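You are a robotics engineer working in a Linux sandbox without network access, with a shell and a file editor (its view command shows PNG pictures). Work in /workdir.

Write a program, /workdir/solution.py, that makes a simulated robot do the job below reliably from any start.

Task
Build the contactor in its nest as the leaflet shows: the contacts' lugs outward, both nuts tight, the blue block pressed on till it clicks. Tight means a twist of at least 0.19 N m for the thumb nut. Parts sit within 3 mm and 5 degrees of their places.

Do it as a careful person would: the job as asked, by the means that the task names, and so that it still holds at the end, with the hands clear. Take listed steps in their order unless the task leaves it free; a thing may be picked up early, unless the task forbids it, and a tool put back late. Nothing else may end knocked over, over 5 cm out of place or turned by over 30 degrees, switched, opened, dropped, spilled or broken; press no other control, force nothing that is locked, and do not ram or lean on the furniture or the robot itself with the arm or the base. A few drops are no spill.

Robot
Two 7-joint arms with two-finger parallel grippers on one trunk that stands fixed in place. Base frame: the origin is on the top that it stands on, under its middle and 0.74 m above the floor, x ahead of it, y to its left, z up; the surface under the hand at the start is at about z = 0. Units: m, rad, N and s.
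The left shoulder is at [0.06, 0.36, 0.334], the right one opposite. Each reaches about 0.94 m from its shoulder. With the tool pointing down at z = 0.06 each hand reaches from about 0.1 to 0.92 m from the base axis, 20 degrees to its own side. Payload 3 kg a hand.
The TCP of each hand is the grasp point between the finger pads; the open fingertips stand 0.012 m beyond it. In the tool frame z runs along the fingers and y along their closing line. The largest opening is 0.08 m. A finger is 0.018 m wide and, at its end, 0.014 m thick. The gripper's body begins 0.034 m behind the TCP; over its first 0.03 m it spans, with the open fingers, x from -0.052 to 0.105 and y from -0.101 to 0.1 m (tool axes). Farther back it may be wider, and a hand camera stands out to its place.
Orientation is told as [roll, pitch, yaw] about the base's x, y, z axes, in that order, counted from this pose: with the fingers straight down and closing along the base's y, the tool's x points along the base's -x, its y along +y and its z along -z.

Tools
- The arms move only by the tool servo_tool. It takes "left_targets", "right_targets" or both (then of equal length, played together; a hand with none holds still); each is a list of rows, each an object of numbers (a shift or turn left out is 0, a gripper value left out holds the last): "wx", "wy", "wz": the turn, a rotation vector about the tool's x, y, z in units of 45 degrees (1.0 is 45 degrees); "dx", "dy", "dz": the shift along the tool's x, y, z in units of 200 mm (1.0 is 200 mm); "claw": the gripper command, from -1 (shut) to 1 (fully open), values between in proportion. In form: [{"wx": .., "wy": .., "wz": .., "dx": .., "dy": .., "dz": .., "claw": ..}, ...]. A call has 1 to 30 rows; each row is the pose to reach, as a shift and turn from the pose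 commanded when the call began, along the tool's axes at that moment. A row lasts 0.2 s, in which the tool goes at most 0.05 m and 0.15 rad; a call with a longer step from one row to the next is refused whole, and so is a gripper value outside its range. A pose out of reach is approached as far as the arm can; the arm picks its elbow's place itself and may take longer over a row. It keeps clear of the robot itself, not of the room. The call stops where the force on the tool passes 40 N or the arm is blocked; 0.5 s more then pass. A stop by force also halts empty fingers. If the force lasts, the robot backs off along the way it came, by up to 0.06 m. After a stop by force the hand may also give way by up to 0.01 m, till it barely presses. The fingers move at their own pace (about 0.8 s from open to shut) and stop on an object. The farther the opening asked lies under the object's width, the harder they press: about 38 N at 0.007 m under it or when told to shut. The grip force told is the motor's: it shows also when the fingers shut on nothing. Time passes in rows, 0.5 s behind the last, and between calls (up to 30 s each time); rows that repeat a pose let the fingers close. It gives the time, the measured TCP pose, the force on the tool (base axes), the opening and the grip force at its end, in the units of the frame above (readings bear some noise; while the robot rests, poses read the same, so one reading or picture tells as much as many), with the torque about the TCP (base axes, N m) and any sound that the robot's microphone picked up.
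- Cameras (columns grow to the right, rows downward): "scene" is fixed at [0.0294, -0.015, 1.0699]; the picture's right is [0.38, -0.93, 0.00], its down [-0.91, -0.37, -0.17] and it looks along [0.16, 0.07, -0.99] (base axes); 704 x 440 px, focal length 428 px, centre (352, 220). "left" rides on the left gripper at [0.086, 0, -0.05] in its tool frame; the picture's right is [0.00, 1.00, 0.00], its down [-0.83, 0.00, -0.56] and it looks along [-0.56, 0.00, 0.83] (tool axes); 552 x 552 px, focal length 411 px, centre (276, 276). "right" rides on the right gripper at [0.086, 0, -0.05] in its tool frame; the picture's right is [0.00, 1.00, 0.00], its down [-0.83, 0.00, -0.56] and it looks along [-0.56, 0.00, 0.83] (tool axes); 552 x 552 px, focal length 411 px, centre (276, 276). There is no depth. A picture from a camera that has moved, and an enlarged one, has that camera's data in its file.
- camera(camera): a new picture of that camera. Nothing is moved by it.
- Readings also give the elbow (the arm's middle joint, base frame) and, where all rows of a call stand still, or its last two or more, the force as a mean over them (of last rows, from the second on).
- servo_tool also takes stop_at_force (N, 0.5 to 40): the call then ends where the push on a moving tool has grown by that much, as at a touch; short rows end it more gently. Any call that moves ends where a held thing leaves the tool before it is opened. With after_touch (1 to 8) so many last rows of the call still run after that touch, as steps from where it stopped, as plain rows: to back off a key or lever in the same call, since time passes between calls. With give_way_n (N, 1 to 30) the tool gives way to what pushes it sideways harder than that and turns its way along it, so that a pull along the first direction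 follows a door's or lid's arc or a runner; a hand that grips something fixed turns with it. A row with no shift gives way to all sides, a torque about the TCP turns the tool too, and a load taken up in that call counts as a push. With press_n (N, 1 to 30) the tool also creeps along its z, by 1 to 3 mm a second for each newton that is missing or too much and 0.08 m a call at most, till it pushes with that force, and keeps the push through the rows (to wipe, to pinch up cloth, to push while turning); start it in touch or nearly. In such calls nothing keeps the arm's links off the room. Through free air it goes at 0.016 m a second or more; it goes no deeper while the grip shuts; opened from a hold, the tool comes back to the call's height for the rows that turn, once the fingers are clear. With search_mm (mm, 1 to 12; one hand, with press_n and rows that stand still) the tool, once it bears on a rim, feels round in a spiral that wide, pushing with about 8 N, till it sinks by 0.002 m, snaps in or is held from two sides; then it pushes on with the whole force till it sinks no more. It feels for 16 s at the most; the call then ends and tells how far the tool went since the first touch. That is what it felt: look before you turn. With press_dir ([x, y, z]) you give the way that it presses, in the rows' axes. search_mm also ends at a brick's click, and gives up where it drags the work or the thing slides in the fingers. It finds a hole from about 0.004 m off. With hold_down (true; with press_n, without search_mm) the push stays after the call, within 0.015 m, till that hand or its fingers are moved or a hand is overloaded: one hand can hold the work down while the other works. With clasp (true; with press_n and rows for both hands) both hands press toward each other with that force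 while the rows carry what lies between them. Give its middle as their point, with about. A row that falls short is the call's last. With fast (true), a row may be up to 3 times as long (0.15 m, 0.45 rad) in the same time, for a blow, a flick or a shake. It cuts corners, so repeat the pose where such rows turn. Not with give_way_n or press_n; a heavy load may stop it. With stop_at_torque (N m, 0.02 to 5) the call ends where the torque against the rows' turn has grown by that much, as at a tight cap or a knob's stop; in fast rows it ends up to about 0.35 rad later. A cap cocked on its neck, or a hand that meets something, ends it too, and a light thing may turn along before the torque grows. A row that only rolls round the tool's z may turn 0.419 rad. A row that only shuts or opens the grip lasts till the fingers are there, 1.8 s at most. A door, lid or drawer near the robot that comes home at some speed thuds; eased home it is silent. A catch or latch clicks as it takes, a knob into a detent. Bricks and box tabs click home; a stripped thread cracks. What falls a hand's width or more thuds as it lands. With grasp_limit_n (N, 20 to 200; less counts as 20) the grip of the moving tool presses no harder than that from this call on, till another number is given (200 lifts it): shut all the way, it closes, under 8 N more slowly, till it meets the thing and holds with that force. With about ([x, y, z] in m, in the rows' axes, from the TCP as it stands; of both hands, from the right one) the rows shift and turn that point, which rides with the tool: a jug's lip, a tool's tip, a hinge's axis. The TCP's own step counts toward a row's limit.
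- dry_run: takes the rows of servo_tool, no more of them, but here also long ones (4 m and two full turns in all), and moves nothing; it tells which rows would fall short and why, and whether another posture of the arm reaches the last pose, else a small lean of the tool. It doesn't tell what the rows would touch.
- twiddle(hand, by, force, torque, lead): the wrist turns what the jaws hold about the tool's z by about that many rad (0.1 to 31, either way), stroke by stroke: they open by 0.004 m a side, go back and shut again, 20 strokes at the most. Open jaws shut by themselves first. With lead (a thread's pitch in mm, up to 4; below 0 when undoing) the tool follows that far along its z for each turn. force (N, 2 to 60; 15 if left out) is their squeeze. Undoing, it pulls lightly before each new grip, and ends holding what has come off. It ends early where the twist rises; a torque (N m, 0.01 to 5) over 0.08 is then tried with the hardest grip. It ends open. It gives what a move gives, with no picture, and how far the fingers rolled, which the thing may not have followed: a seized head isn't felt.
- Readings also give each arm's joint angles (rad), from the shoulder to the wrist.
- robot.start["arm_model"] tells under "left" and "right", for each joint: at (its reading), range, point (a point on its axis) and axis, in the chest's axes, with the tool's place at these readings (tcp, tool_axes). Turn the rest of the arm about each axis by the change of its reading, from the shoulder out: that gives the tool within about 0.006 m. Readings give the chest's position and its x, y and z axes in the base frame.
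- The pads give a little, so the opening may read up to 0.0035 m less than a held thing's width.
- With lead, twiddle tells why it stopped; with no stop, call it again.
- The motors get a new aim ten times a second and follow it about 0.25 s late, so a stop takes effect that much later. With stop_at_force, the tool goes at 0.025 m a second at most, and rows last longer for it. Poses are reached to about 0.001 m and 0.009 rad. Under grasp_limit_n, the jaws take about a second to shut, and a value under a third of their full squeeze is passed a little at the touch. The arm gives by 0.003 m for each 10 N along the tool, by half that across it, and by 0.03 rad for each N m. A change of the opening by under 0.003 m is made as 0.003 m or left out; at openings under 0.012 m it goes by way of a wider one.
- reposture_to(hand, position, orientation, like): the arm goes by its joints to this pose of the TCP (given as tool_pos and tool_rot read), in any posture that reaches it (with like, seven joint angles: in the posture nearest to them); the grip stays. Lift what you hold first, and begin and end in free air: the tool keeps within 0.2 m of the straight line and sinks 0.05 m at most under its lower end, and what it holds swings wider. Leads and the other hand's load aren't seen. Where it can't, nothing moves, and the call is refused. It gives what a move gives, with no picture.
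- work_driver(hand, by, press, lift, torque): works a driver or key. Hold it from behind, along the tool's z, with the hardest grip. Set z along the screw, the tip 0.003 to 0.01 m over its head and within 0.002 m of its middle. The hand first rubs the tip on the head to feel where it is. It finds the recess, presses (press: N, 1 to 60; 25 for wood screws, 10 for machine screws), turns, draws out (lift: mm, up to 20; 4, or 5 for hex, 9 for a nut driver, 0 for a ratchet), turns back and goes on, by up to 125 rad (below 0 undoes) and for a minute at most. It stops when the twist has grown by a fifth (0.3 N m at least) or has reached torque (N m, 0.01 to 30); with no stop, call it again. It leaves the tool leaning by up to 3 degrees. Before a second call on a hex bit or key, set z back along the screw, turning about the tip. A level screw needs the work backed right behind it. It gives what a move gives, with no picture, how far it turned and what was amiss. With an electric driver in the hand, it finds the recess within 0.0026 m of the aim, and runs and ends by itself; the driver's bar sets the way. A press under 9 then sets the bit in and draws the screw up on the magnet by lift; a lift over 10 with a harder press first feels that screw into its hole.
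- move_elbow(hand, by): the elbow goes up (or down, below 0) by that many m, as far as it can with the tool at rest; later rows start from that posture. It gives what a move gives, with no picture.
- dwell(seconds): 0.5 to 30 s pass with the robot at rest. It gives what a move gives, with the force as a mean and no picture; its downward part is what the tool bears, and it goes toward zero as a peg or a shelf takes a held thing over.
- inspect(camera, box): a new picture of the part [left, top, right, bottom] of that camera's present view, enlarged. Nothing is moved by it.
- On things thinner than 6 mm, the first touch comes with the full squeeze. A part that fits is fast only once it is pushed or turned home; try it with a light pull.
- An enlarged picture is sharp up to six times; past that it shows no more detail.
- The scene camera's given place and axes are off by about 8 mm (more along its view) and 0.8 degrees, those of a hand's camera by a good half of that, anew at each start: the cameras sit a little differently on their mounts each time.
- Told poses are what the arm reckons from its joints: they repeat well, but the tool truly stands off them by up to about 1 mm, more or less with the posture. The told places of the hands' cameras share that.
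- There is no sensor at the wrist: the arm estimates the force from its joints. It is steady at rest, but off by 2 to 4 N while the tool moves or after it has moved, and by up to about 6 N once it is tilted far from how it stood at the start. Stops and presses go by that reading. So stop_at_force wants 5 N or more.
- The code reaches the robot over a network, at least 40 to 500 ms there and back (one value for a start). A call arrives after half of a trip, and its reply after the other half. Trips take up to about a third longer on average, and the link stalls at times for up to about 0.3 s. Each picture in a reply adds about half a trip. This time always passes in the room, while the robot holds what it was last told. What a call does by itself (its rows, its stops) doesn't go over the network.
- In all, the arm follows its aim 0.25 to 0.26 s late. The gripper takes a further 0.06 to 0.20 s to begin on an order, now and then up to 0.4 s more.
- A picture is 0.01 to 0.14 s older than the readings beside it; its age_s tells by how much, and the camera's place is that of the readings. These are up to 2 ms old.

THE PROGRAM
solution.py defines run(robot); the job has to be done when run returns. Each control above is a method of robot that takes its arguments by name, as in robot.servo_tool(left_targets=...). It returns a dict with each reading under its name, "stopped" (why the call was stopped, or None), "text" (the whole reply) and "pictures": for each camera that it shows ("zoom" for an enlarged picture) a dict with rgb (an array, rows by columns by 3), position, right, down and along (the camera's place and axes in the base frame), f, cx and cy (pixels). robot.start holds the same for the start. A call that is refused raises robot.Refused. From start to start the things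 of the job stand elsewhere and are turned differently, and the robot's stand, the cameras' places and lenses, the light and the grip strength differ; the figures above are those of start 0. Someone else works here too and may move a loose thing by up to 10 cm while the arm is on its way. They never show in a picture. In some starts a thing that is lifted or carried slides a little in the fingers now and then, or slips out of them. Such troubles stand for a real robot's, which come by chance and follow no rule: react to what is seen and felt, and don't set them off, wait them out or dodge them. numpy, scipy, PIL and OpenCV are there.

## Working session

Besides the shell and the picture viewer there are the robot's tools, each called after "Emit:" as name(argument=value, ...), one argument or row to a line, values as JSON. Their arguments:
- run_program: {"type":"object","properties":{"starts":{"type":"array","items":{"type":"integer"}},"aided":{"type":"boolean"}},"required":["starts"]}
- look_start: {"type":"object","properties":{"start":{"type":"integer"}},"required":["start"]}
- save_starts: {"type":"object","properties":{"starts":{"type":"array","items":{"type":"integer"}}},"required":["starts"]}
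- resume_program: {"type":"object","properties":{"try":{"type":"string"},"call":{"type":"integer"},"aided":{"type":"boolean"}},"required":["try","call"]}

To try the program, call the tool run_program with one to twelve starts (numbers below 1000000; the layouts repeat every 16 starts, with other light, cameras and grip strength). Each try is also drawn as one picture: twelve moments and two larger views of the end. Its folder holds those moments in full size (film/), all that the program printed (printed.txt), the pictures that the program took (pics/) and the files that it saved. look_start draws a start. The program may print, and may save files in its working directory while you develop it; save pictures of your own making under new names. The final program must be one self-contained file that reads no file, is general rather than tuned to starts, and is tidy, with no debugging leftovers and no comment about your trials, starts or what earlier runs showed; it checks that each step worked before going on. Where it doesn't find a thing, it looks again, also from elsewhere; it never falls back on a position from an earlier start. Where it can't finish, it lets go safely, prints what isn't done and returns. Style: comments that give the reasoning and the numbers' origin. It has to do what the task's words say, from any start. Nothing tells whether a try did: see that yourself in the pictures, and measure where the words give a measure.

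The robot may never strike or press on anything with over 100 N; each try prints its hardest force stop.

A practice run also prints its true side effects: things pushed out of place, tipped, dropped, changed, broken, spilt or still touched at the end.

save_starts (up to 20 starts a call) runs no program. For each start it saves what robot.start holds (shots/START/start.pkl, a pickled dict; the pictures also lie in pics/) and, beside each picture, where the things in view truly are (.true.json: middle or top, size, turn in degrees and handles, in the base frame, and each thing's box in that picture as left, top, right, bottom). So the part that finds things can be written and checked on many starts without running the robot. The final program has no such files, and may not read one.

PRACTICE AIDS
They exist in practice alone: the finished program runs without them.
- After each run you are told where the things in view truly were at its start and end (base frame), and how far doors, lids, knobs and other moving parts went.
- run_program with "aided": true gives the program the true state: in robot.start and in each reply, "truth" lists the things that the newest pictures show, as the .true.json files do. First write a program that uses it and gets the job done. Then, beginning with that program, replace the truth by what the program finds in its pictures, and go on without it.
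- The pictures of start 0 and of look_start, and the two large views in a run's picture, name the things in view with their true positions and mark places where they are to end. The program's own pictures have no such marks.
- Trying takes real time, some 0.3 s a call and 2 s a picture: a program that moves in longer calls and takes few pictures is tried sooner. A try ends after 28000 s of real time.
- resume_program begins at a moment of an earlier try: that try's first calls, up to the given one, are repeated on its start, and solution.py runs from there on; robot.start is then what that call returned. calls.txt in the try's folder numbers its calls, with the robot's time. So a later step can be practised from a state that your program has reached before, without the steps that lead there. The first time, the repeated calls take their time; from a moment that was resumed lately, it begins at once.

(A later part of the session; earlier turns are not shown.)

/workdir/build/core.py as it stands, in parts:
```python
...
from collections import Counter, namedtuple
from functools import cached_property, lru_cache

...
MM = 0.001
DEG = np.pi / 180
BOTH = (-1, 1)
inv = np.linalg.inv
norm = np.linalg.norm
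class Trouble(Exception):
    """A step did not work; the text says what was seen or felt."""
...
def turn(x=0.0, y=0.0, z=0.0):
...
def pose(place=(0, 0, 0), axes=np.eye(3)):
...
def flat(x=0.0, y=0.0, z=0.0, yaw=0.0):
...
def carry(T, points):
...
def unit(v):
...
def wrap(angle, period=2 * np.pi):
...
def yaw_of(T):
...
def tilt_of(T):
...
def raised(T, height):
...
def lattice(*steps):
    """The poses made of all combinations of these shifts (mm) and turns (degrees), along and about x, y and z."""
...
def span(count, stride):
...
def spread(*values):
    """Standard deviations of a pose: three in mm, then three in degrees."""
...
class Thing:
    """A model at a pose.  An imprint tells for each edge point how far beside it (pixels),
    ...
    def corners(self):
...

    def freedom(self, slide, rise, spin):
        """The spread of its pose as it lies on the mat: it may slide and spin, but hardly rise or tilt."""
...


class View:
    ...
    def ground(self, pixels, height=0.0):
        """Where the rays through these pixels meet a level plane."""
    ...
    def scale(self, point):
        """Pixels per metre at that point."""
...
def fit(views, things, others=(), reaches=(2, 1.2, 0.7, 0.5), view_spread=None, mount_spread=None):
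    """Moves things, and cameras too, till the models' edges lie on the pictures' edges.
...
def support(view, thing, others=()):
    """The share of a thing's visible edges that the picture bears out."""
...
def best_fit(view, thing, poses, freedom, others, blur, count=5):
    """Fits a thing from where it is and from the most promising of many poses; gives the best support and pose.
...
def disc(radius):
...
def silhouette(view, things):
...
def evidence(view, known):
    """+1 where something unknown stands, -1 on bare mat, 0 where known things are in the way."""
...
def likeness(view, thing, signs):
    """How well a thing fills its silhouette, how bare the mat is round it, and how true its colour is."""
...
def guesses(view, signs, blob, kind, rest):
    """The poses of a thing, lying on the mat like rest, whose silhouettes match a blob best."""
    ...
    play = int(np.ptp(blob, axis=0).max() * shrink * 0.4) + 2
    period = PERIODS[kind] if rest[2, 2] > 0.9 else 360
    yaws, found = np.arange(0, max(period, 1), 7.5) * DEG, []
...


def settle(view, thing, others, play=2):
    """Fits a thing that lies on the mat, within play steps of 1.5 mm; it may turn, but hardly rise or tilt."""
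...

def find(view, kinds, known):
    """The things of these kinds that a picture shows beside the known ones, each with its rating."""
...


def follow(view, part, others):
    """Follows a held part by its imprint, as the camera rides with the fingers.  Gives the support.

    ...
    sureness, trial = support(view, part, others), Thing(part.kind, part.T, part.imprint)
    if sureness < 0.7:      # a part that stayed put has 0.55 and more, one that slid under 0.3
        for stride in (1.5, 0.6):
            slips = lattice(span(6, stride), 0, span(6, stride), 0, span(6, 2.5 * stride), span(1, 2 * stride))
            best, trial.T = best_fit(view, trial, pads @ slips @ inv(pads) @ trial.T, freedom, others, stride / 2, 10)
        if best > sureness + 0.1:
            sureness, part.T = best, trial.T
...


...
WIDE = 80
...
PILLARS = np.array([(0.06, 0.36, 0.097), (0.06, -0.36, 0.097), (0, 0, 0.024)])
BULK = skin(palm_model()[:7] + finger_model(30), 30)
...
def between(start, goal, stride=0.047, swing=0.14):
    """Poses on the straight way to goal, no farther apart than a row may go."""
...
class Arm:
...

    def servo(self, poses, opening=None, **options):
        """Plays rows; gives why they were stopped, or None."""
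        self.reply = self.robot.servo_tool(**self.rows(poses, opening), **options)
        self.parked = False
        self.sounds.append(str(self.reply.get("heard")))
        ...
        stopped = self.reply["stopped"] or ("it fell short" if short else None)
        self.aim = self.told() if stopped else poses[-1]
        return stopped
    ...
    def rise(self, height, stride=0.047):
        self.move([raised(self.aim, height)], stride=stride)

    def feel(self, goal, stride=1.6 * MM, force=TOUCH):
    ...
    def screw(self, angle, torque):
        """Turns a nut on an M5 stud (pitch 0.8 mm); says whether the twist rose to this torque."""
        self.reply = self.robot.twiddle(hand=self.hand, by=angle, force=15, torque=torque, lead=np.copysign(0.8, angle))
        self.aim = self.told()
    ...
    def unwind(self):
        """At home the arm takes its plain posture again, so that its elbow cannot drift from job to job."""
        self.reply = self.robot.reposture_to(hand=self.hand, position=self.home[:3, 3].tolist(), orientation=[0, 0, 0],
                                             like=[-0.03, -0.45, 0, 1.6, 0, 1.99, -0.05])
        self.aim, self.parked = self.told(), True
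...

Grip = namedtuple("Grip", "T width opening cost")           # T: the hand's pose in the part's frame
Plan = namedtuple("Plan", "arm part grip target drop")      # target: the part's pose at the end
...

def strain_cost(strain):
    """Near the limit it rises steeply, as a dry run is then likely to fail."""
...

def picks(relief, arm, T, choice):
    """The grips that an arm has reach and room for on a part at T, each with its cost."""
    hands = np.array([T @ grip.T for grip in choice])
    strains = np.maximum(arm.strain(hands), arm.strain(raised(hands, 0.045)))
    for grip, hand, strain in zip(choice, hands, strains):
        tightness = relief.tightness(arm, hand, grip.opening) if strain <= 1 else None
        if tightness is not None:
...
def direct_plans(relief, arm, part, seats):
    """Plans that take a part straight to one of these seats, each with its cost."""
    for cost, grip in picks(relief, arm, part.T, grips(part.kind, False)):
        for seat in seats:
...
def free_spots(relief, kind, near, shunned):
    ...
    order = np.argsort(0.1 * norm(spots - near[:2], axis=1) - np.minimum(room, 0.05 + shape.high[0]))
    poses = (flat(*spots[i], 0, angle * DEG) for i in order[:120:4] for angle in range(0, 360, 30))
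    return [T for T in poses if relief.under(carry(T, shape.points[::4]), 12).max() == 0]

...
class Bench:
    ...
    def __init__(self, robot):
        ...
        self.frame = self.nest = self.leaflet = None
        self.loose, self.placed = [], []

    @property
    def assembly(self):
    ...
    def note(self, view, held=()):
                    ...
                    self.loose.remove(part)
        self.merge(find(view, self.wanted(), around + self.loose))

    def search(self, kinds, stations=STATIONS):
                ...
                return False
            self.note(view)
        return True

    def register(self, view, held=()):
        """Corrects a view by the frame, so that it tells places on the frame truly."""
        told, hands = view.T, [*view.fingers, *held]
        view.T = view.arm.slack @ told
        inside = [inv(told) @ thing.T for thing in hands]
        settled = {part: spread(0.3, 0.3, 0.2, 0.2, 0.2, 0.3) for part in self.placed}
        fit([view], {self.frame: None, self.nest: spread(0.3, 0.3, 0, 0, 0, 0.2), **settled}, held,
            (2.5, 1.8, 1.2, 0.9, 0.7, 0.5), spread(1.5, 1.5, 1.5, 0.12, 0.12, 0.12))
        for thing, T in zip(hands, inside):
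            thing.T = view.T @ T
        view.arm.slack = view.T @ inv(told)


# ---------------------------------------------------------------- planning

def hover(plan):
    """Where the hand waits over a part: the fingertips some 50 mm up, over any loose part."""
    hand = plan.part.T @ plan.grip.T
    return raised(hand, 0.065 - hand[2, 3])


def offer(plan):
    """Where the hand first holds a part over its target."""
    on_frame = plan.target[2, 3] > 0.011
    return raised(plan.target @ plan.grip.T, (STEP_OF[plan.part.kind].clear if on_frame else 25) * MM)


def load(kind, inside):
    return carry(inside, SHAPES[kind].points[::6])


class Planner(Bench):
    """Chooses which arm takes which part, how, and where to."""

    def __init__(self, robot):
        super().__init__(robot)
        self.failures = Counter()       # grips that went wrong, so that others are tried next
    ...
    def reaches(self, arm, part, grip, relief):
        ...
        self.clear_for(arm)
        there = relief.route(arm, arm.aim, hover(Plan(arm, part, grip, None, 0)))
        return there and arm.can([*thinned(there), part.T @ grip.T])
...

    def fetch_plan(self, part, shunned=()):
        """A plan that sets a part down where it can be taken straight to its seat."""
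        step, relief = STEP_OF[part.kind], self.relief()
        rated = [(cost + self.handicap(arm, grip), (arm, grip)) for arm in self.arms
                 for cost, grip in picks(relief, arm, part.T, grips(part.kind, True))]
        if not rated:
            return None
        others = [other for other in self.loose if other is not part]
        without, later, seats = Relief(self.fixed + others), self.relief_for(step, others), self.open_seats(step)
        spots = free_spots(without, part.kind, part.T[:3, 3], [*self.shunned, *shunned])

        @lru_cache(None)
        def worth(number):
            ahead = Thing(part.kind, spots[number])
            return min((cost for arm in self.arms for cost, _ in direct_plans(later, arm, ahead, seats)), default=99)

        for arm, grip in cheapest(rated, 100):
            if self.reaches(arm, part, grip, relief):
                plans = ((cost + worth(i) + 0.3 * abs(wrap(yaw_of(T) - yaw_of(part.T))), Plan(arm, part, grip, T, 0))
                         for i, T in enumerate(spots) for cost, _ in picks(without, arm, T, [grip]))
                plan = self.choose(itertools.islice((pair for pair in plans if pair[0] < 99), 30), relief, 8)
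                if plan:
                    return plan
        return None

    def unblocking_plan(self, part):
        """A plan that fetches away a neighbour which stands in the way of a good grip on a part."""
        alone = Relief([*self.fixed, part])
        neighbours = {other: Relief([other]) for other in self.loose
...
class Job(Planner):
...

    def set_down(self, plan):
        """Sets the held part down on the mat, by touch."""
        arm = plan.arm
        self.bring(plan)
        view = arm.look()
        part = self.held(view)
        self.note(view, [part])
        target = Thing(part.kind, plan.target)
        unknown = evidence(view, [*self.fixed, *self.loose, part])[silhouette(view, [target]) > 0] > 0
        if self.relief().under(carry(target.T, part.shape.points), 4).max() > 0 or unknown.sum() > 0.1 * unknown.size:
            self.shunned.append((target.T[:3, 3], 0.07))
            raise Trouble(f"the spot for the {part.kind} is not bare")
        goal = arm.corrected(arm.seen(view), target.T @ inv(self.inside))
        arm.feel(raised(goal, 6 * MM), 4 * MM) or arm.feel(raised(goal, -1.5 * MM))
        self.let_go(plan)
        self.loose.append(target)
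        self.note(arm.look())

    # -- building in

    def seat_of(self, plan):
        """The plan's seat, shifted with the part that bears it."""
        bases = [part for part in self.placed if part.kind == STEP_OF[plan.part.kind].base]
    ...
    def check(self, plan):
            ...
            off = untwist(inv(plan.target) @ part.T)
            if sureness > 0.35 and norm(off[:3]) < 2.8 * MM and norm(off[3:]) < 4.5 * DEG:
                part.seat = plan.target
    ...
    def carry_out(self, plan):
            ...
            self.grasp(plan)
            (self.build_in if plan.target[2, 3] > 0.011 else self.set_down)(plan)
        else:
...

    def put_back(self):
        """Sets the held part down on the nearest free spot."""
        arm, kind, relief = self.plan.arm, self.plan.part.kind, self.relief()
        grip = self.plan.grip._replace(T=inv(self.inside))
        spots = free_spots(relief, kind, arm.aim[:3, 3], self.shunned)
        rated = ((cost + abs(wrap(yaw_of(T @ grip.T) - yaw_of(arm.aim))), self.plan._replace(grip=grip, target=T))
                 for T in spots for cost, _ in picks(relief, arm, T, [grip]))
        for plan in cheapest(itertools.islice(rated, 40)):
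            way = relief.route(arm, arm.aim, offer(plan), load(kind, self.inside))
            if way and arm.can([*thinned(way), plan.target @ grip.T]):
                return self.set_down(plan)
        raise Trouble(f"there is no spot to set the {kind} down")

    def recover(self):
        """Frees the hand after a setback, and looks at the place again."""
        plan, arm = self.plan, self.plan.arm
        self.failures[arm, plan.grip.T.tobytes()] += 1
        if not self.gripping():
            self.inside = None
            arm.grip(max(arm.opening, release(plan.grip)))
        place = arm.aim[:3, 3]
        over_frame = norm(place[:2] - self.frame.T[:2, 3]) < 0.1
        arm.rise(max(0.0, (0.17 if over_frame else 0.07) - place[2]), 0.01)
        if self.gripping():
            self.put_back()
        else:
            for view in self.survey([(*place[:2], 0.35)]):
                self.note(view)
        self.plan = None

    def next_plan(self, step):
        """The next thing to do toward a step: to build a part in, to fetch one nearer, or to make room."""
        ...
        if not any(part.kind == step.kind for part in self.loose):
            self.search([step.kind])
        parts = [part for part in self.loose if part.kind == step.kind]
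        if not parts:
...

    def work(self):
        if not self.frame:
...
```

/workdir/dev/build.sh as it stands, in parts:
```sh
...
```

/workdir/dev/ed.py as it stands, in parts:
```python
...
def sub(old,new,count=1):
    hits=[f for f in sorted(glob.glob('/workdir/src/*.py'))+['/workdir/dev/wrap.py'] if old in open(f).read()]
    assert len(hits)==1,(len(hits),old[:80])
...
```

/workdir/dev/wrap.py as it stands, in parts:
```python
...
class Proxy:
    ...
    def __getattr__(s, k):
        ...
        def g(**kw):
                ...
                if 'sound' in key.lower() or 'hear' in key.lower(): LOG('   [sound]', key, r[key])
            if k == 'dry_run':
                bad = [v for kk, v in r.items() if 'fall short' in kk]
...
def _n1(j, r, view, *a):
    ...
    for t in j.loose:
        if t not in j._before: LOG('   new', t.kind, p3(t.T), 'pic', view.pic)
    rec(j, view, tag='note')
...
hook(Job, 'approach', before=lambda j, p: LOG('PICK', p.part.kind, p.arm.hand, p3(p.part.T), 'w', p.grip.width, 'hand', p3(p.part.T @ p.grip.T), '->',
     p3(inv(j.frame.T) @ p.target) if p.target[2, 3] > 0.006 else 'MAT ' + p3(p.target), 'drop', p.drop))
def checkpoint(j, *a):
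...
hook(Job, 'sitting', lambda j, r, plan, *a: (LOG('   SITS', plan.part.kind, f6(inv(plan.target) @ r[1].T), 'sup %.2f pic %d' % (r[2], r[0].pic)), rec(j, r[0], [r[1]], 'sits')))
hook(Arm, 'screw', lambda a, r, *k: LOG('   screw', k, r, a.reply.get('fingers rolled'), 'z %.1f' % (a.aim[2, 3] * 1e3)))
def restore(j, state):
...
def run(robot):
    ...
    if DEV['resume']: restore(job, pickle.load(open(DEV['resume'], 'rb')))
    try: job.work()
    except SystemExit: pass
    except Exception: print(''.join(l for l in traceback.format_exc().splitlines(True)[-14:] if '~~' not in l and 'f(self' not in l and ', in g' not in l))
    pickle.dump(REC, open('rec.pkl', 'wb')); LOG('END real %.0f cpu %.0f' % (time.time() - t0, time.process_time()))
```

```bash
cd /workdir && cat dev/ed.py && cp -r src /tmp/src_020 && cat > /tmp/p1.py <<'E'
import sys; sys.path.insert(0,'/workdir/dev')
from ed import *
# ---- rests
open('/workdir/src/25_shapes.py','a').write('''
# A part that has fallen lies turned about its x or its y axis.  For each such axis: the angles at
# which it can rest (degrees), a point where it can be pinched along that axis, and its width there.
X, Y = np.eye(3)[:2]
FALLS = {
    "coil": [(X, (90,), (0, 0, 14), 40)],
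    "spring": [(X, (90,), (0, 0, 7), 31.6)],
    "carrier": [(X, (90,), (0, 0, 22), 73.8)],
    "rail": [(X, (90,), (0, 0, 20), 65)],
    "contact": [(X, (90, 207), (0, -12, 5), 20.8), (Y, (90,), (0, -16.5, 14), 2.9), (-Y, (90,), (0, -16.5, 14), 2.9)],
    "bridge": [(Y, (90, 180), (0, 0, 5), 45.8), (X, (90,), (0, 0, 5), 15.8)],
    "chute": [(X, (90,), (0, 0, 42), 22)],
    "nut": [(X, (90, 180), (0, 0, 9), 24.4)],
    "block": [(X, (90, 180), (0, 0, 13), 39.8), (Y, (90,), (0, 0, 13), 32)],
}
# T is the part's pose over its spot on the mat; a turn back about the axis leads to the rest numbered back.
Rest = namedtuple("Rest", "T axis point width back")


def grounded(kind, axes):
    """The pose of a part that is turned like this, with its middle over the origin and its lowest corner on the mat."""
    shape = SHAPES[kind]
    return pose((*-axes[:2] @ shape.middle, -(np.vstack(shape.hulls) @ axes[2]).min()), axes)


@lru_cache(None)
def rests(kind):
    """The ways in which a thing can lie on the mat; number 0 is upright."""
    found = [Rest(np.eye(4), None, None, None, 0)]
    for axis, angles, point, width in FALLS.get(kind, ()):
        for i, angle in enumerate(angles):
            T = grounded(kind, turn(*axis * angle * DEG))
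            found.append(Rest(T, axis, carry(T, np.array(point) * MM) / MM, width, len(found) - 1 if i else 0))
    return found

''')
sub('30_vision','''    def freedom(self''','''    def rest(self):
        return int(np.argmax([rest.T[2, :3] @ self.T[2, :3] for rest in rests(self.kind)]))

    def freedom(self''')
sub('40_finding','period = PERIODS[kind] if rest[2, 2] > 0.9 else 360','period = PERIODS[kind] if abs(rest[2, 2]) > 0.95 else 360')
block('40_finding','def find(view','def follow','''def rate(view, thing, signs, others, play=2):
    """Fits a thing that lies on the mat, and rates it by its silhouette, its colour and its edges."""
    sureness = settle(view, thing, others, play)
    filled, bare, colour = likeness(view, thing, signs)
    return (filled + bare) / 2 * colour * sureness ** 0.5


def find(view, kinds, known, fallen=()):
    """The things of these kinds that a picture shows beside the known ones, each with its rating.

    Kinds named in fallen may lie any way up.
    """
    signs, found = evidence(view, known), []
    count, labels = cv2.connectedComponents(cv2.morphologyEx(np.uint8(signs > 0), cv2.MORPH_OPEN, disc(2)))
    choice = [(kind, rest.T) for kind in kinds for rest in rests(kind)[:None if kind in fallen else 1]]
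    for label in range(1, count):
        for _ in range(3):      # things that overlap in the picture make one blob
            blob = np.argwhere((labels == label) & (signs > 0))[:, ::-1]
            if len(blob) < 100:
                break
            area = len(blob) / (MM * view.scale(view.ground(blob.mean(0)))) ** 2
            things = [Thing(kind, T) for kind, rest in choice if 150 < area < 70000
                      for T in guesses(view, signs, blob, kind, rest)]
            rated = [(rate(view, thing, signs, known), thing) for thing in things if likeness(view, thing, signs)[2] > 0.3]
            rating, thing = max(rated, key=rating_of, default=(0, None))
            if rating < 0.3:
                break
            found.append((rating, thing))
            signs = evidence(view, [*known, *(thing for _, thing in found)])
    return found


''')
sub('40_finding','''    if sureness < 0.7:      # a part that stayed put has 0.55 and more, one that slid under 0.3
        for stride in (1.5, 0.6):
            slips = lattice(span(6, stride), 0, span(6, stride), 0, span(6, 2.5 * stride), span(1, 2 * stride))
            best, trial.T = best_fit(view, trial, pads @ slips @ inv(pads) @ trial.T, freedom, others, stride / 2, 10)
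        if best > sureness + 0.1:''','''    if sureness < 0.55:     # of a part that slid, only the edges along the slide stay put
        # A wider search would offer the edges of like parts beneath.
        for count, stride in ((3, 1.4), (3, 0.5)):
            slips = lattice(span(count, stride), 0, span(count, stride), 0, span(4, 2 * stride), span(2, 2 * stride))
            best, trial.T = best_fit(view, trial, pads @ slips @ inv(pads) @ trial.T, freedom, others, stride / 2, 10)
        if best > sureness + 0.15:''')
# ---- arm
sub('50_arm','''    def servo(self, poses, opening=None, **options):
        """Plays rows; gives why they were stopped, or None."""
        self.reply = self.robot.servo_tool(**self.rows(poses, opening), **options)
''','''    def call(self, tool, **arguments):
        try:
            self.reply = getattr(self.robot, tool)(**arguments)
        except self.robot.Refused as refusal:
            raise Trouble(f"the {self.hand} arm refused {tool}: {refusal}") from refusal

    def servo(self, poses, opening=None, **options):
        """Plays rows; gives why they were stopped, or None."""
        self.call("servo_tool", **self.rows(poses, opening), **options)
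''')
sub('50_arm','''        self.aim = self.told() if stopped else poses[-1]''','''        self.aim = self.told() if stopped or "out of reach" in self.reply["text"] else poses[-1]''')
sub('50_arm','''        self.move([raised(self.aim, height)], stride=stride)
''','''        """Goes up; where the robot itself is in the way, up and away from it."""
        place = self.aim[:2, 3]
        away = unit(place - min(PILLARS[:, :2], key=lambda pillar: norm(place - pillar)))
        goals = [flat(*drift * away, height) @ self.aim for drift in (0, 0.012, 0.025, 0.05)]
        near = off_pillars(self.aim[None], BULK)[0] < 0.08
        self.move([next((goal for goal in goals if near and self.can(between(self.aim, goal, 0.02))), goals[0])], stride=stride)
''')
sub('50_arm','self.reply = self.robot.twiddle(hand=self.hand','self.call("twiddle", hand=self.hand')
sub('50_arm','''self.reply = self.robot.reposture_to(hand=self.hand, position=self.home[:3, 3].tolist(), orientation=[0, 0, 0],
                                             like=''','''self.call("reposture_to", hand=self.hand, position=self.home[:3, 3].tolist(), orientation=[0, 0, 0],
                  like=''')
# ---- grips
block('70_plan','Grip = namedtuple','def strain_cost','''# The most that a hand can lean either way with its fingertips near the mat.  A part that is turned
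# through the 80 degrees between them is well past its tipping point, and falls the rest of the way.
TURN_OVER = {30: -50, -50: 30}

# T: the hand's pose in the part's frame.  leaves: the part's pose over a spot as it is let go there.
# rest: how it then lies.
Grip = namedtuple("Grip", "T width opening cost leaves rest")
Plan = namedtuple("Plan", "arm part grip target drop")      # target: the part's pose at the end


def symmetries(kind):
    return [flat(yaw=angle * DEG) for angle in range(0, 360, PERIODS[kind] or 20)]


def pinching(lean, tips):
    """A leaning hand with its pads' middle (8 mm past the TCP) over the origin, and its fingertips' height (mm).

    They are as low as asked, unless that would bring the palm within 4 mm of the mat.
    """
    axes = turn(y=lean * DEG)
    corner = 12 * axes[2, 2] + 9 * abs(axes[0, 2])
    height = max(tips + corner, 4 - (PALM @ axes[2]).min() / MM)
    return pose(np.array([8 * axes[0, 2], 0, height]) * MM, axes), height - corner


def jaws_for(width):
    """Under 12 mm the jaws would go by way of a wider opening anyway."""
    return min(WIDE, max(15, width + 10))


@lru_cache(None)
def upright_grips(kind, fetching):
    """All grips on an upright part; for fetching the hand may also lean, about its closing line."""
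    seating, others = PINCHES[kind]
    found = {}
    for rank, (x, y, line, width, tips, top) in enumerate(seating + others * fetching):
        for lean in LEANS if fetching else (0,):
            hand, lowest = pinching(lean, tips)
            for twin, side in itertools.product(symmetries(kind), BOTH) if lowest <= top - 5 else ():
                T = twin @ flat(x * MM, y * MM, 0, (line + 90 * side) * DEG) @ hand
                grip = Grip(T, width, jaws_for(width), 0.6 * rank + abs(lean) / 20, np.eye(4), 0)
                found[(np.round(T, 4) + 0.0).tobytes()] = grip
    return list(found.values())


@lru_cache(None)
def fallen_grips(kind, number):
    """Grips on a fallen part: those that can turn it back, and dearer ones that can only fetch it."""
    rest, found = rests(kind)[number], []
    twins = [twin for twin in symmetries(kind) if twin[2, :3] @ rest.T[2, :3] > 0.99 or abs(rest.T[2, 2]) > 0.95]
    twins = twins if abs(rest.T[2, 2]) > 0.95 else [np.eye(4)]
    for side, lean in itertools.product(BOTH, (*TURN_OVER, 0, -15, 15, -30)):
        heading = flat(*rest.point[:2] * MM, 0, np.arctan2(*rest.axis[1::-1]) + side * 90 * DEG)
        T = inv(rest.T) @ heading @ pinching(lean, max(2.5, rest.point[2] - 8))[0]
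        cost, leaves, after = 6 + abs(lean) / 20, rest.T, number
        if lean in TURN_OVER and (TURN_OVER[lean] - lean) * (heading[:3, 1] @ rest.axis) < 0:
            hand = heading @ pinching(TURN_OVER[lean], 2.5)[0]
            leaves = grounded(kind, (hand @ inv(T))[:3, :3])
            cost, leaves, after = 0, raised(leaves, max(0.0, (hand - leaves @ T)[2, 3])), rest.back
        found += [Grip(twin @ T, rest.width, jaws_for(rest.width), cost, leaves @ inv(twin), after) for twin in twins]
    return found


def grips(part, fetching=True):
    """Only an upright part can go straight to its seat."""
    if part.rest():
        return fallen_grips(part.kind, part.rest()) * fetching
    return upright_grips(part.kind, fetching)


''')
sub('70_plan','''    twins = [twin for twin in symmetries(kind) if twin[2, :3] @ rest.T[2, :3] > 0.99 or abs(rest.T[2, 2]) > 0.95]
    twins = twins if abs''','''    twins = symmetries(kind) if abs''')
sub('70_plan','''def picks(relief, arm, T, choice):
    """The grips that an arm has reach and room for on a part at T, each with its cost."""
    hands = np.array([T @ grip.T for grip in choice])
''','''def picks(relief, arm, T, choice):
    """The grips that an arm has reach and room for on a part at T, each with its cost."""
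    if not choice:
        return
    hands = np.array([T @ grip.T for grip in choice])
''')
sub('70_plan','grips(part.kind, False)','grips(part, False)')
sub('70_plan','''    poses = (flat(*spots[i], 0, angle * DEG) for i in order[:120:4] for angle in range(0, 360, 30))
''','''    poses = (flat(*spots[i], 0, angle * DEG) for i in order[:120:4] for angle in range(0, 360, 30))
''')
E
python3 /tmp/p1.py; grep -n "grips(" src/*.py
```

```text
import glob
def sub(old,new,count=1):
    hits=[f for f in sorted(glob.glob('/workdir/src/*.py'))+['/workdir/dev/wrap.py'] if old in open(f).read()]
    assert len(hits)==1,(len(hits),old[:80])
    s=open(hits[0]).read(); assert count==0 or s.count(old)==count,(s.count(old),old[:80])
    open(hits[0],'w').write(s.replace(old,new))
def block(start,end,new):
    "replaces from start up to (not including) end"
    hits=[f for f in sorted(glob.glob('/workdir/src/*.py'))+['/workdir/dev/wrap.py'] if start in open(f).read()]
    assert len(hits)==1,(len(hits),start)
    s=open(hits[0]).read(); assert s.count(start)==1,start; i=s.index(start); j=s.index(end,i+len(start)) if end else len(s)
    open(hits[0],'w').write(s[:i]+new+s[j:])
src/70_plan.py:49:def grips(kind, fetching):
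src/70_plan.py:101:    for cost, grip in picks(relief, arm, part.T, grips(part.kind, False)):
src/90_job.py:74:                 for cost, grip in picks(relief, arm, part.T, grips(part.kind, True))]
src/90_job.py:102:            for cost, grip in picks(alone, arm, part.T, grips(part.kind, True)):
src/90_job.py:116:        return not any(any(picks(later, arm, part.T, grips(part.kind, False))) for arm in self.arms)Traceback (most recent call last):
  File "/tmp/p1.py", line 40, in <module>
    sub('30_vision','''    def freedom(self''','''    def rest(self):
    ~~~^^^^^^^^^^^^^^^^^^^^^^^^^^^^^^^^^^^^^^^^^^^^^^^^^^^^^^^^^^^^^^
            return int(np.argmax([rest.T[2, :3] @ self.T[2, :3] for rest in rests(self.kind)]))
            ^^^^^^^^^^^^^^^^^^^^^^^^^^^^^^^^^^^^^^^^^^^^^^^^^^^^^^^^^^^^^^^^^^^^^^^^^^^^^^^^^^^
    
    
        def freedom(self''')
        ^^^^^^^^^^^^^^^^^^^^
  File "/workdir/dev/ed.py", line 4, in sub
    assert len(hits)==1,(len(hits),old[:80])
           ^^^^^^^^^^^^
AssertionError: (0, '30_vision')
```

```bash
cd /workdir && cp /tmp/src_020/* src/ && sed -i -E "s/^(sub|block)\('[0-9]{2}_[a-z]+',/\1(/" /tmp/p1.py && python3 - <<'E'
s=open('/tmp/p1.py').read()
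s=s.replace("sub('grips(part.kind, False)','grips(part, False)')","sub('for cost, grip in picks(relief, arm, part.T, grips(part.kind, False)):','for cost, grip in picks(relief, arm, part.T, grips(part, False)):')")
open('/tmp/p1.py','w').write(s)
E
python3 /tmp/p1.py; grep -n "grips(" src/*.py
```

```text
src/70_plan.py:71:def upright_grips(kind, fetching):
src/70_plan.py:86:def fallen_grips(kind, number):
src/70_plan.py:102:def grips(part, fetching=True):
src/70_plan.py:105:        return fallen_grips(part.kind, part.rest()) * fetching
src/70_plan.py:106:    return upright_grips(part.kind, fetching)
src/70_plan.py:144:    for cost, grip in picks(relief, arm, part.T, grips(part, False)):
src/90_job.py:74:                 for cost, grip in picks(relief, arm, part.T, grips(part.kind, True))]
src/90_job.py:102:            for cost, grip in picks(alone, arm, part.T, grips(part.kind, True)):
src/90_job.py:116:        return not any(any(picks(later, arm, part.T, grips(part.kind, False))) for arm in self.arms)
```

```bash
cd /workdir && cat > /tmp/p2.py <<'E'
import sys; sys.path.insert(0,'/workdir/dev')
from ed import *
sub('''Plan = namedtuple("Plan", "arm part grip target drop")      # target: the part's pose at the end
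''','''# target: the part's pose at the end.  drop: how far over its seat it is let go; None where it goes on the mat.
Plan = namedtuple("Plan", "arm part grip target drop", defaults=(None, None))
''')
block('def hover(plan)','def load(kind','''def hover(plan):
    """Where the hand waits over a part: the fingertips some 50 mm up, over any loose part."""
    hand = plan.part.T @ plan.grip.T
    return raised(hand, max(0.065, plan.part.top() + 0.025) - hand[2, 3])


def offer(plan):
    """Where the hand first holds a part over its target."""
    return raised(plan.target @ plan.grip.T, (25 if plan.drop is None else STEP_OF[plan.part.kind].clear) * MM)


def set_downs(relief, plan, spots):
    """The plan, completed with each of these spots that it has room for; each with its cost and the spot's number."""
    yaw = yaw_of(plan.part.T @ plan.grip.T)
    for number, spot in enumerate(spots):
        target = spot @ plan.grip.leaves
        for cost, _ in picks(relief, plan.arm, target, [plan.grip]):
            yield cost + 0.3 * abs(wrap(yaw_of(target @ plan.grip.T) - yaw)), number, plan._replace(target=target, drop=None)


''')
sub('hover(Plan(arm, part, grip, None, 0))','hover(Plan(arm, part, grip))')
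block('    def fetch_plan(self','    def unblocking_plan','''    def fetch_plan(self, part, shunned=()):
        """A plan that sets a part down where it can be taken straight to its seat, or that turns a fallen one back."""
        step, relief = STEP_OF[part.kind], self.relief()
        rated = [(cost + self.handicap(arm, grip), (arm, grip)) for arm in self.arms
                 for cost, grip in picks(relief, arm, part.T, grips(part))]
        if not rated:
            return None
        others = [other for other in self.loose if other is not part]
        without, later, seats = Relief(self.fixed + others), self.relief_for(step, others), self.open_seats(step)
        spots = free_spots(without, part.kind, part.T[:3, 3], [*self.shunned, *shunned])

        @lru_cache(None)
        def worth(number, rest):
            ahead = Thing(part.kind, spots[number] @ rests(part.kind)[rest].T)
            return min((cost for arm in self.arms for cost, _ in
                        (picks(without, arm, ahead.T, grips(ahead)) if rest else direct_plans(later, arm, ahead, seats))),
                       default=99)

        for arm, grip in cheapest(rated, 100):
            if self.reaches(arm, part, grip, relief):
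                plans = ((cost + worth(number, grip.rest), plan)
                         for cost, number, plan in set_downs(without, Plan(arm, part, grip), spots))
                plan = self.choose(itertools.islice((pair for pair in plans if pair[0] < 99), 30), relief, 8)
                if plan:
                    return plan
        return None

''')
sub('picks(alone, arm, part.T, grips(part.kind, True))','picks(alone, arm, part.T, grips(part))')
sub('grips(part.kind, False))) for arm','grips(part, False))) for arm')
sub('''            self.note(view)
            hand = part.T @ grip.T
''','''            self.note(view)
            if part in self.loose and part.kind in self.fallen:
                self.reconsider(view, part)
            hand = part.T @ grip.T
''')
block('    def set_down(self','    # -- building in','''    def set_down(self, plan):
        """Sets the held part down on the mat, by touch."""
        arm, grip, relief = plan.arm, plan.grip, self.relief()
        self.bring(plan)
        view = arm.look()
        part = self.held(view)
        self.note(view, [part])
        landed = Thing(part.kind, plan.target @ inv(grip.leaves) @ rests(part.kind)[grip.rest].T)
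        unknown = evidence(view, [*self.fixed, *self.loose, part])[silhouette(view, [landed]) > 0] > 0
        if self.relief().under(carry(landed.T, part.shape.points), 4).max() > 0 or unknown.sum() > 0.1 * unknown.size:
            self.shunned.append((landed.T[:3, 3], 0.07))
            raise Trouble(f"the spot for the {part.kind} is not bare")
        hand = plan.target @ inv(self.inside)
        if relief.tightness(arm, hand, release(grip)) is None:      # no room to make up for a slide in the fingers
            hand = plan.target @ grip.T
        goal = arm.corrected(arm.seen(view), hand)
        arm.feel(raised(goal, 6 * MM), 4 * MM) or arm.feel(raised(goal, -1.5 * MM))
        self.let_go(plan)
        self.loose.append(landed)
        self.note(arm.look())

''')
sub('''            if sureness > 0.35 and norm(off[:3]) < 2.8 * MM and norm(off[3:]) < 4.5 * DEG:''','''            if sureness > 0.35 and (abs(off) < spread(3, 3, 3, 5, 5, 5)).all():''')
sub('(self.build_in if plan.target[2, 3] > 0.011 else self.set_down)(plan)','(self.set_down if plan.drop is None else self.build_in)(plan)')
block('    def put_back(self','    def next_plan','''    def put_back(self):
        """Sets the held part down on the nearest free spot."""
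        arm, kind, relief = self.plan.arm, self.plan.part.kind, self.relief()
        spots = free_spots(relief, kind, arm.aim[:3, 3], self.shunned)
        for plan in cheapest((cost, plan) for cost, _, plan in itertools.islice(set_downs(relief, self.plan, spots), 60)):
            way = relief.route(arm, arm.aim, offer(plan), load(kind, self.inside))
            if way and arm.can([*thinned(way), plan.target @ plan.grip.T]):
                return self.set_down(plan)
        raise Trouble(f"there is no spot to set the {kind} down")

    def recover(self):
        """Frees the hand after a setback, and finds the part again."""
        plan, arm = self.plan, self.plan.arm
        self.failures[arm, plan.grip.T.tobytes()] += 1
        if not self.gripping():
            self.inside = None
            arm.grip(max(arm.opening, release(plan.grip)))
        x, y, height = arm.aim[:3, 3].tolist()
        over_frame = norm((x, y) - self.frame.T[:2, 3]) < 0.1
        arm.rise(max(0.0, (0.17 if over_frame else 0.07) - height), 0.01)
        if self.gripping():
            self.put_back()
        else:
            self.fallen.add(plan.part.kind)
            self.note(arm.look())
            self.search([plan.part.kind], [(max(x, 0.16), y, 0.35), *STATIONS])
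        self.plan = None

''')
sub('''            self.search([step.kind])
''','''            self.fallen.add(step.kind)
            self.search([step.kind])
''')
block('    def work(self):',None,'''    def add_part(self, step):
        """Works till one more part of this step sits."""
        count, setbacks = len(self.placed), 0
        for _ in range(40):
            try:
                self.recover() if self.plan else self.carry_out(self.next_plan(step))
            except Trouble as trouble:
                print("Setback:", trouble)
                setbacks += 1
            if len(self.placed) > count:
                return
            if setbacks > 7:
                break
        raise Trouble(f"no further {step.kind} could be built in")

    def work(self):
        if not self.frame:
            self.take_stock()
        for step in STEPS:
            while self.open_seats(step):
                self.add_part(step)

    def withdraw(self):
        """Leaves nothing in the fingers, and takes both hands clear."""
        if self.plan:
            with suppress(Trouble):
                self.recover()
        if self.gripping():     # it found no free spot: the part is lowered till it rests, where the hand is
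            with suppress(Trouble):
                self.plan.arm.feel(raised(self.plan.arm.aim, -self.plan.arm.aim[2, 3]), 5 * MM)
                self.plan.arm.grip(release(self.plan.grip))
        for arm in self.arms:
            with suppress(Trouble):
                self.park(arm)


def run(robot):
    job = Job(robot)
    try:
        job.work()
        print("The contactor is built.")
    except Trouble as trouble:
        print(f"Not finished: {trouble}.  Not built in:", ", ".join(f"{n} x {kind}" for kind, n in job.wanted().items()))
    job.withdraw()
''')
sub('from functools import','from contextlib import suppress\nfrom functools import')
# bench
sub('''        self.loose, self.placed = [], []
''','''        self.loose, self.placed = [], []
        self.fallen = set()     # the kinds of which a part may lie another way up
''')
sub('''        self.merge(find(view, self.wanted(), around + self.loose))
''','''        self.merge(find(view, self.wanted(), around + self.loose, self.fallen))

    def reconsider(self, view, part):
        """Judges anew, from close by, which way up a part lies."""
        others = [*self.fixed, *(other for other in self.loose if other is not part)]
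        rated = [(rating, thing) for rating, thing in find(view, [part.kind], others, self.fallen)
                 if part.shape.near(carry(inv(part.T) @ thing.T, part.shape.middle), 6 * MM)]
        if rated:
            part.T = max(rated, key=rating_of)[1].T if max(rated, key=rating_of)[1].rest() != part.rest() else part.T
''')
block('    def register(self',None,'''    def register(self, view, held=()):
        """Corrects a view by the frame, so that it tells places on the frame truly."""
        told, hands, others = view.T, [*view.fingers, *held], [*self.placed, *held]
        inside = [inv(told) @ thing.T for thing in hands]
        # The arm stands off its told pose by a few millimetres, differently in each posture.
        stand, play = Thing("stand", inv(view.arm.slack) @ self.frame.T), spread(1.5, 1.5, 1.5, 0.12, 0.12, 0.12)
        fit([view], {stand: play}, others, (2.5, 1.8, 1.2, 0.9))
        sureness = support(view, stand, others)
        if sureness < 0.65:
            best, T = best_fit(view, stand, stand.T @ lattice(span(5, 1.3), span(5, 1.3), span(1, 2), 0, 0, 0), play, others, 0.7)
            stand.T = T if best > sureness + 0.05 else stand.T
        view.T = self.frame.T @ inv(stand.T) @ told
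        settled = {part: spread(0.3, 0.3, 0.2, 0.2, 0.2, 0.3) for part in self.placed}
        fit([view], {self.frame: None, self.nest: spread(0.3, 0.3, 0, 0, 0, 0.2), **settled}, held, (1.2, 0.9, 0.7, 0.5), play)
        for thing, T in zip(hands, inside):
            thing.T = view.T @ T
        view.arm.slack = view.T @ inv(told)


''')
# wrapper
sub('''            if k == 'dry_run':''','''            if k == 'servo_tool' and 'out of reach' in r['text']: LOG('   [reach]', [l for l in r['text'].splitlines() if 'out of reach' in l][0][40:200])
            if k == 'dry_run':''')
sub("p3(inv(j.frame.T) @ p.target) if p.target[2, 3] > 0.006 else 'MAT ' + p3(p.target), 'drop', p.drop))","p3(inv(j.frame.T) @ p.target) if p.drop is not None else 'MAT ' + p3(p.target), 'drop', p.drop, 'rest', p.part.rest(), p.grip.rest))")
sub("LOG('   new', t.kind, p3(t.T), 'pic', view.pic)","LOG('   new', t.kind, p3(t.T), 'rest', t.rest(), 'pic', view.pic)")
sub('''    try: job.work()
    except SystemExit: pass
''','''    try:
        try: job.work(); print('BUILT')
        except Trouble as t: print('NOT FINISHED', t)
        job.withdraw()
    except SystemExit: pass
''')
sub("hook(Arm, 'screw'","""hook(Arm, 'servo', lambda a, r, poses, *k, **kw: r == 'it fell short' and LOG('   short', f6(inv(poses[-1]) @ a.told()), 'at', p3(a.told()), a.read('joint angles')))
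hook(Job, 'recover', before=lambda j: LOG('RECOVER at', p3(j.plan.arm.aim), 'gripping', j.gripping()))
hook(Bench, 'reconsider', lambda j, r, view, part: LOG('   reconsider', part.kind, 'rest', part.rest(), 'pic', view.pic))
hook(Arm, 'screw'""")
E
python3 /tmp/p2.py && dev/build.sh dev/wrap.py dev/opt.py && cat > dev/t_rest.py <<'E'
exec(open('/workdir/dev/h.py').read())
for kind in FALLS:
    for n,r in enumerate(rests(kind)):
        if not n: continue
        th=Thing(kind,r.T); assert th.rest()==n
        print(kind,n,'->',r.back,'top %.1f'%(th.top()*1e3),'pt',r.point.round(1))
        for g in fallen_grips(kind,n):
            if g.cost==0 and g is [x for x in fallen_grips(kind,n) if x.cost==0 and abs(tilt_of(r.T@x.T)-tilt_of(r.T@g.T))<0.01][0]:
                h0=r.T@g.T; h1=g.leaves@g.T; t=Thing(kind,g.leaves)
                print('    pick z %.1f tilt %.0f  place z %.1f tilt %.0f  drop %.1f  off-rest %.0f'%(h0[2,3]*1e3,tilt_of(h0)/DEG,h1[2,3]*1e3,tilt_of(h1)/DEG,t.corners()[:,2].min()*1e3,np.arccos(g.leaves[2,:3]@rests(kind)[g.rest].T[2,:3])/DEG), 'clear', Relief([th]).gap(carry(h0,finger_skin(round(g.opening))),1).round(4), Relief([th]).gap(carry(h0,PALM),4).round(4))
E
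python3 dev/t_rest.py
```

```text
1972 solution.py
coil 1 -> 0 top 42.0 pt [ 0.  -0.1 21. ]
    pick z 27.9 tilt 30  place z 22.6 tilt 50  drop 0.0  off-rest 10 clear 0.013 0.0163
    pick z 27.6 tilt 50  place z 24.6 tilt 30  drop 0.0  off-rest 10 clear 0.013 0.0161
spring 1 -> 0 top 31.6 pt [ 0.   0.  15.8]
    pick z 22.7 tilt 30  place z 17.1 tilt 50  drop 2.3  off-rest 10 clear 0.0078 0.0111
    pick z 22.4 tilt 50  place z 17.4 tilt 30  drop 0.6  off-rest 10 clear 0.0078 0.0109
carrier 1 -> 0 top 19.9 pt [ 0. -2. 10.]
    pick z 17.4 tilt 30  place z 28.6 tilt 50  drop -0.0  off-rest 10 clear -0.0084 0.0058
    pick z 17.1 tilt 50  place z 30.6 tilt 30  drop -0.0  off-rest 10 clear -0.0036 0.0056
rail 1 -> 0 top 25.9 pt [  0. -10.  13.]
    pick z 19.8 tilt 30  place z 27.1 tilt 50  drop -0.0  off-rest 10 clear -0.0141 0.0083
    pick z 19.6 tilt 50  place z 29.1 tilt 30  drop 0.0  off-rest 10 clear -0.0122 0.008
contact 1 -> 0 top 33.9 pt [0.  4.4 6. ]
    pick z 17.4 tilt 30  place z 17.1 tilt 50  drop 5.2  off-rest 10 clear 0.0025 0.0058
    pick z 17.1 tilt 50  place z 17.4 tilt 30  drop 3.5  off-rest 10 clear 0.0025 0.0056
contact 2 -> 1 top 18.2 pt [ 0.   7.8 11. ]
    pick z 17.9 tilt 30  place z 18.3 tilt 50  drop 0.0  off-rest 37 clear 0.003 0.0063
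    pick z 17.6 tilt 50  place z 20.3 tilt 30  drop -0.0  off-rest 37 clear 0.003 0.0061
contact 3 -> 0 top 20.8 pt [  4.6 -15.5  10.4]
    pick z 17.4 tilt 30  place z 20.7 tilt 50  drop 0.0  off-rest 10 clear 0.0025 0.0058
    pick z 17.1 tilt 50  place z 22.8 tilt 30  drop 0.0  off-rest 10 clear 0.0025 0.0056
contact 4 -> 0 top 20.8 pt [ -4.6 -15.5  10.4]
    pick z 17.4 tilt 30  place z 20.7 tilt 50  drop 0.0  off-rest 10 clear 0.0025 0.0058
    pick z 17.1 tilt 50  place z 22.8 tilt 30  drop 0.0  off-rest 10 clear 0.0025 0.0056
bridge 1 -> 0 top 15.8 pt [-0.4  0.   7.9]
    pick z 17.4 tilt 30  place z 17.1 tilt 50  drop 5.2  off-rest 10 clear 0.0025 0.0058
    pick z 17.1 tilt 50  place z 17.4 tilt 30  drop 3.5  off-rest 10 clear 0.0025 0.0056
bridge 2 -> 1 top 10.9 pt [-0.   0.   5.9]
    pick z 17.4 tilt 30  place z 17.1 tilt 50  drop 2.4  off-rest 10 clear 0.0025 0.0058
    pick z 17.1 tilt 50  place z 17.4 tilt 30  drop 0.6  off-rest 10 clear 0.0025 0.0056
bridge 3 -> 0 top 45.8 pt [ 0.   0.4 22.9]
    pick z 29.8 tilt 30  place z 17.1 tilt 50  drop 3.1  off-rest 10 clear 0.0149 0.0182
    pick z 29.5 tilt 50  place z 17.4 tilt 30  drop 1.3  off-rest 10 clear 0.0149 0.018
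chute 1 -> 0 top 49.9 pt [  0.  -22.8  25. ]
    pick z 31.8 tilt 30  place z 50.8 tilt 50  drop 0.0  off-rest 10 clear -0.0239 0.0203
    pick z 31.6 tilt 50  place z 52.9 tilt 30  drop 0.0  off-rest 10 clear -0.0192 0.02
nut 1 -> 0 top 24.4 pt [ 0.  -2.  12.2]
    pick z 19.1 tilt 30  place z 17.1 tilt 50  drop 2.1  off-rest 10 clear 0.0042 0.0075
    pick z 18.8 tilt 50  place z 17.4 tilt 30  drop 0.3  off-rest 10 clear 0.0042 0.0073
nut 2 -> 1 top 14.0 pt [ 0. -0.  5.]
    pick z 17.4 tilt 30  place z 19.0 tilt 50  drop 0.0  off-rest 10 clear 0.0025 0.0058
    pick z 17.1 tilt 50  place z 21.0 tilt 30  drop 0.0  off-rest 10 clear 0.0025 0.0056
block 1 -> 0 top 32.0 pt [ 0.   0.1 16. ]
    pick z 22.9 tilt 30  place z 20.7 tilt 50  drop 0.0  off-rest 10 clear 0.008 0.0113
    pick z 22.6 tilt 50  place z 22.8 tilt 30  drop 0.0  off-rest 10 clear 0.008 0.0111
block 2 -> 1 top 26.2 pt [ 0.   0.  13.2]
    pick z 20.1 tilt 30  place z 23.2 tilt 50  drop 0.0  off-rest 10 clear 0.0052 0.0085
    pick z 19.8 tilt 50  place z 25.2 tilt 30  drop 0.0  off-rest 10 clear 0.0052 0.0083
block 3 -> 0 top 39.8 pt [-0.1  0.  19.9]
    pick z 26.8 tilt 30  place z 21.4 tilt 50  drop 0.0  off-rest 10 clear 0.0119 0.0152
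    pick z 26.5 tilt 50  place z 23.4 tilt 30  drop 0.0  off-rest 10 clear 0.0119 0.015
```

```bash
cd /workdir && python3 - <<'E'
import sys; sys.path.insert(0,'/workdir/dev')
from ed import *
sub('(0, 0, 22), 73.8','(0, 0, 25), 73.8'); sub('(0, 0, 20), 65','(0, 0, 26), 65'); sub('(0, 0, 42), 22','(0, 0, 44), 22')
E
python3 dev/t_rest.py | grep -A2 "carrier\|rail\|chute"; cat > dev/e10.py <<'E'
# knocks parts over on purpose (by turning them), then has them righted
def upset_grips(kind, n):
    rest = rests(kind)[n]; base = rests(kind)[rest.back]; found = []
    point = carry(base.T @ inv(rest.T), rest.point * MM) / MM
    for side, lean in itertools.product(BOTH, TURN_OVER):
        heading = flat(*point[:2] * MM, 0, np.arctan2(*rest.axis[1::-1]) + side * 90 * DEG)
        T = inv(base.T) @ heading @ pinching(lean, max(2.5, point[2] - 8))[0]
        if (TURN_OVER[lean] - lean) * (heading[:3, 1] @ rest.axis) > 0:
            hand = heading @ pinching(TURN_OVER[lean], 2.5)[0]
            leaves = grounded(kind, (hand @ inv(T))[:3, :3])
            found.append(Grip(T, rest.width, jaws_for(rest.width), 0, raised(leaves, max(0.0, (hand - leaves @ T)[2, 3])), n))
    return found
def attempt(job, make):
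    for _ in range(4):
        try:
            if job.plan: job.recover(); continue
            plan = make()
            if not plan: LOG('no plan'); return None
            job.carry_out(plan)
            if plan.part not in job.loose: return plan
        except Trouble as t: LOG('TROUBLE', t)
def work(job):
    global grips
    job.take_stock(); true_grips = grips
    x = round(job.frame.T[1, 3] / 0.05)
    lists = [[('bridge', (1, 2)), ('contact', (1, 2)), ('nut', (1,)), ('carrier', (1,))],
             [('contact', (3,)), ('block', (1, 2)), ('spring', (1,)), ('coil', (1,)), ('bridge', (3,))],
             [('contact', (4,)), ('nut', (1, 2)), ('rail', (1,)), ('block', (3,)), ('contact', (1,)), ('bridge', (1,))]]
    for kind, chain in lists[x % 3]:
        job.fallen.add(kind); LOG('=====', kind, chain)
        for n in chain:
            grips = lambda part, fetching=True: (upset_grips(kind, n) if fetching and part.rest() == rests(kind)[n].back and any(part is p for p in job.loose) else true_grips(part, fetching))
            attempt(job, lambda: first(job.fetch_plan(p) for p in job.loose if p.kind == kind and p.rest() == rests(kind)[n].back))
        grips = true_grips; LOG('--- righting', [(p.rest(), p3(p.T)) for p in job.loose if p.kind == kind])
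        for _ in range(3):
            job.search([kind])
            if any(p.rest() for p in job.loose): attempt(job, lambda: first(job.fetch_plan(p) for p in job.loose if p.rest()))
        LOG('--- after', [(p.rest(), p3(p.T)) for p in job.loose if p.kind == kind])
Job.work = work
E
dev/build.sh dev/wrap.py dev/e10.py
```

```text
carrier 1 -> 0 top 19.9 pt [ 0.  -5.1 10. ]
    pick z 17.4 tilt 30  place z 31.6 tilt 50  drop -0.0  off-rest 10 clear 0.0025 0.0058
    pick z 17.1 tilt 50  place z 33.6 tilt 30  drop -0.0  off-rest 10 clear 0.0025 0.0056
rail 1 -> 0 top 25.9 pt [  0. -16.  13.]
    pick z 19.8 tilt 30  place z 33.0 tilt 50  drop -0.0  off-rest 10 clear 0.005 0.0083
    pick z 19.6 tilt 50  place z 35.0 tilt 30  drop 0.0  off-rest 10 clear 0.005 0.008
--
chute 1 -> 0 top 49.9 pt [  0.  -24.7  25. ]
    pick z 31.8 tilt 30  place z 52.8 tilt 50  drop 0.0  off-rest 10 clear 0.017 0.0203
    pick z 31.6 tilt 50  place z 54.8 tilt 30  drop 0.0  off-rest 10 clear 0.017 0.02
2010 solution.py
```

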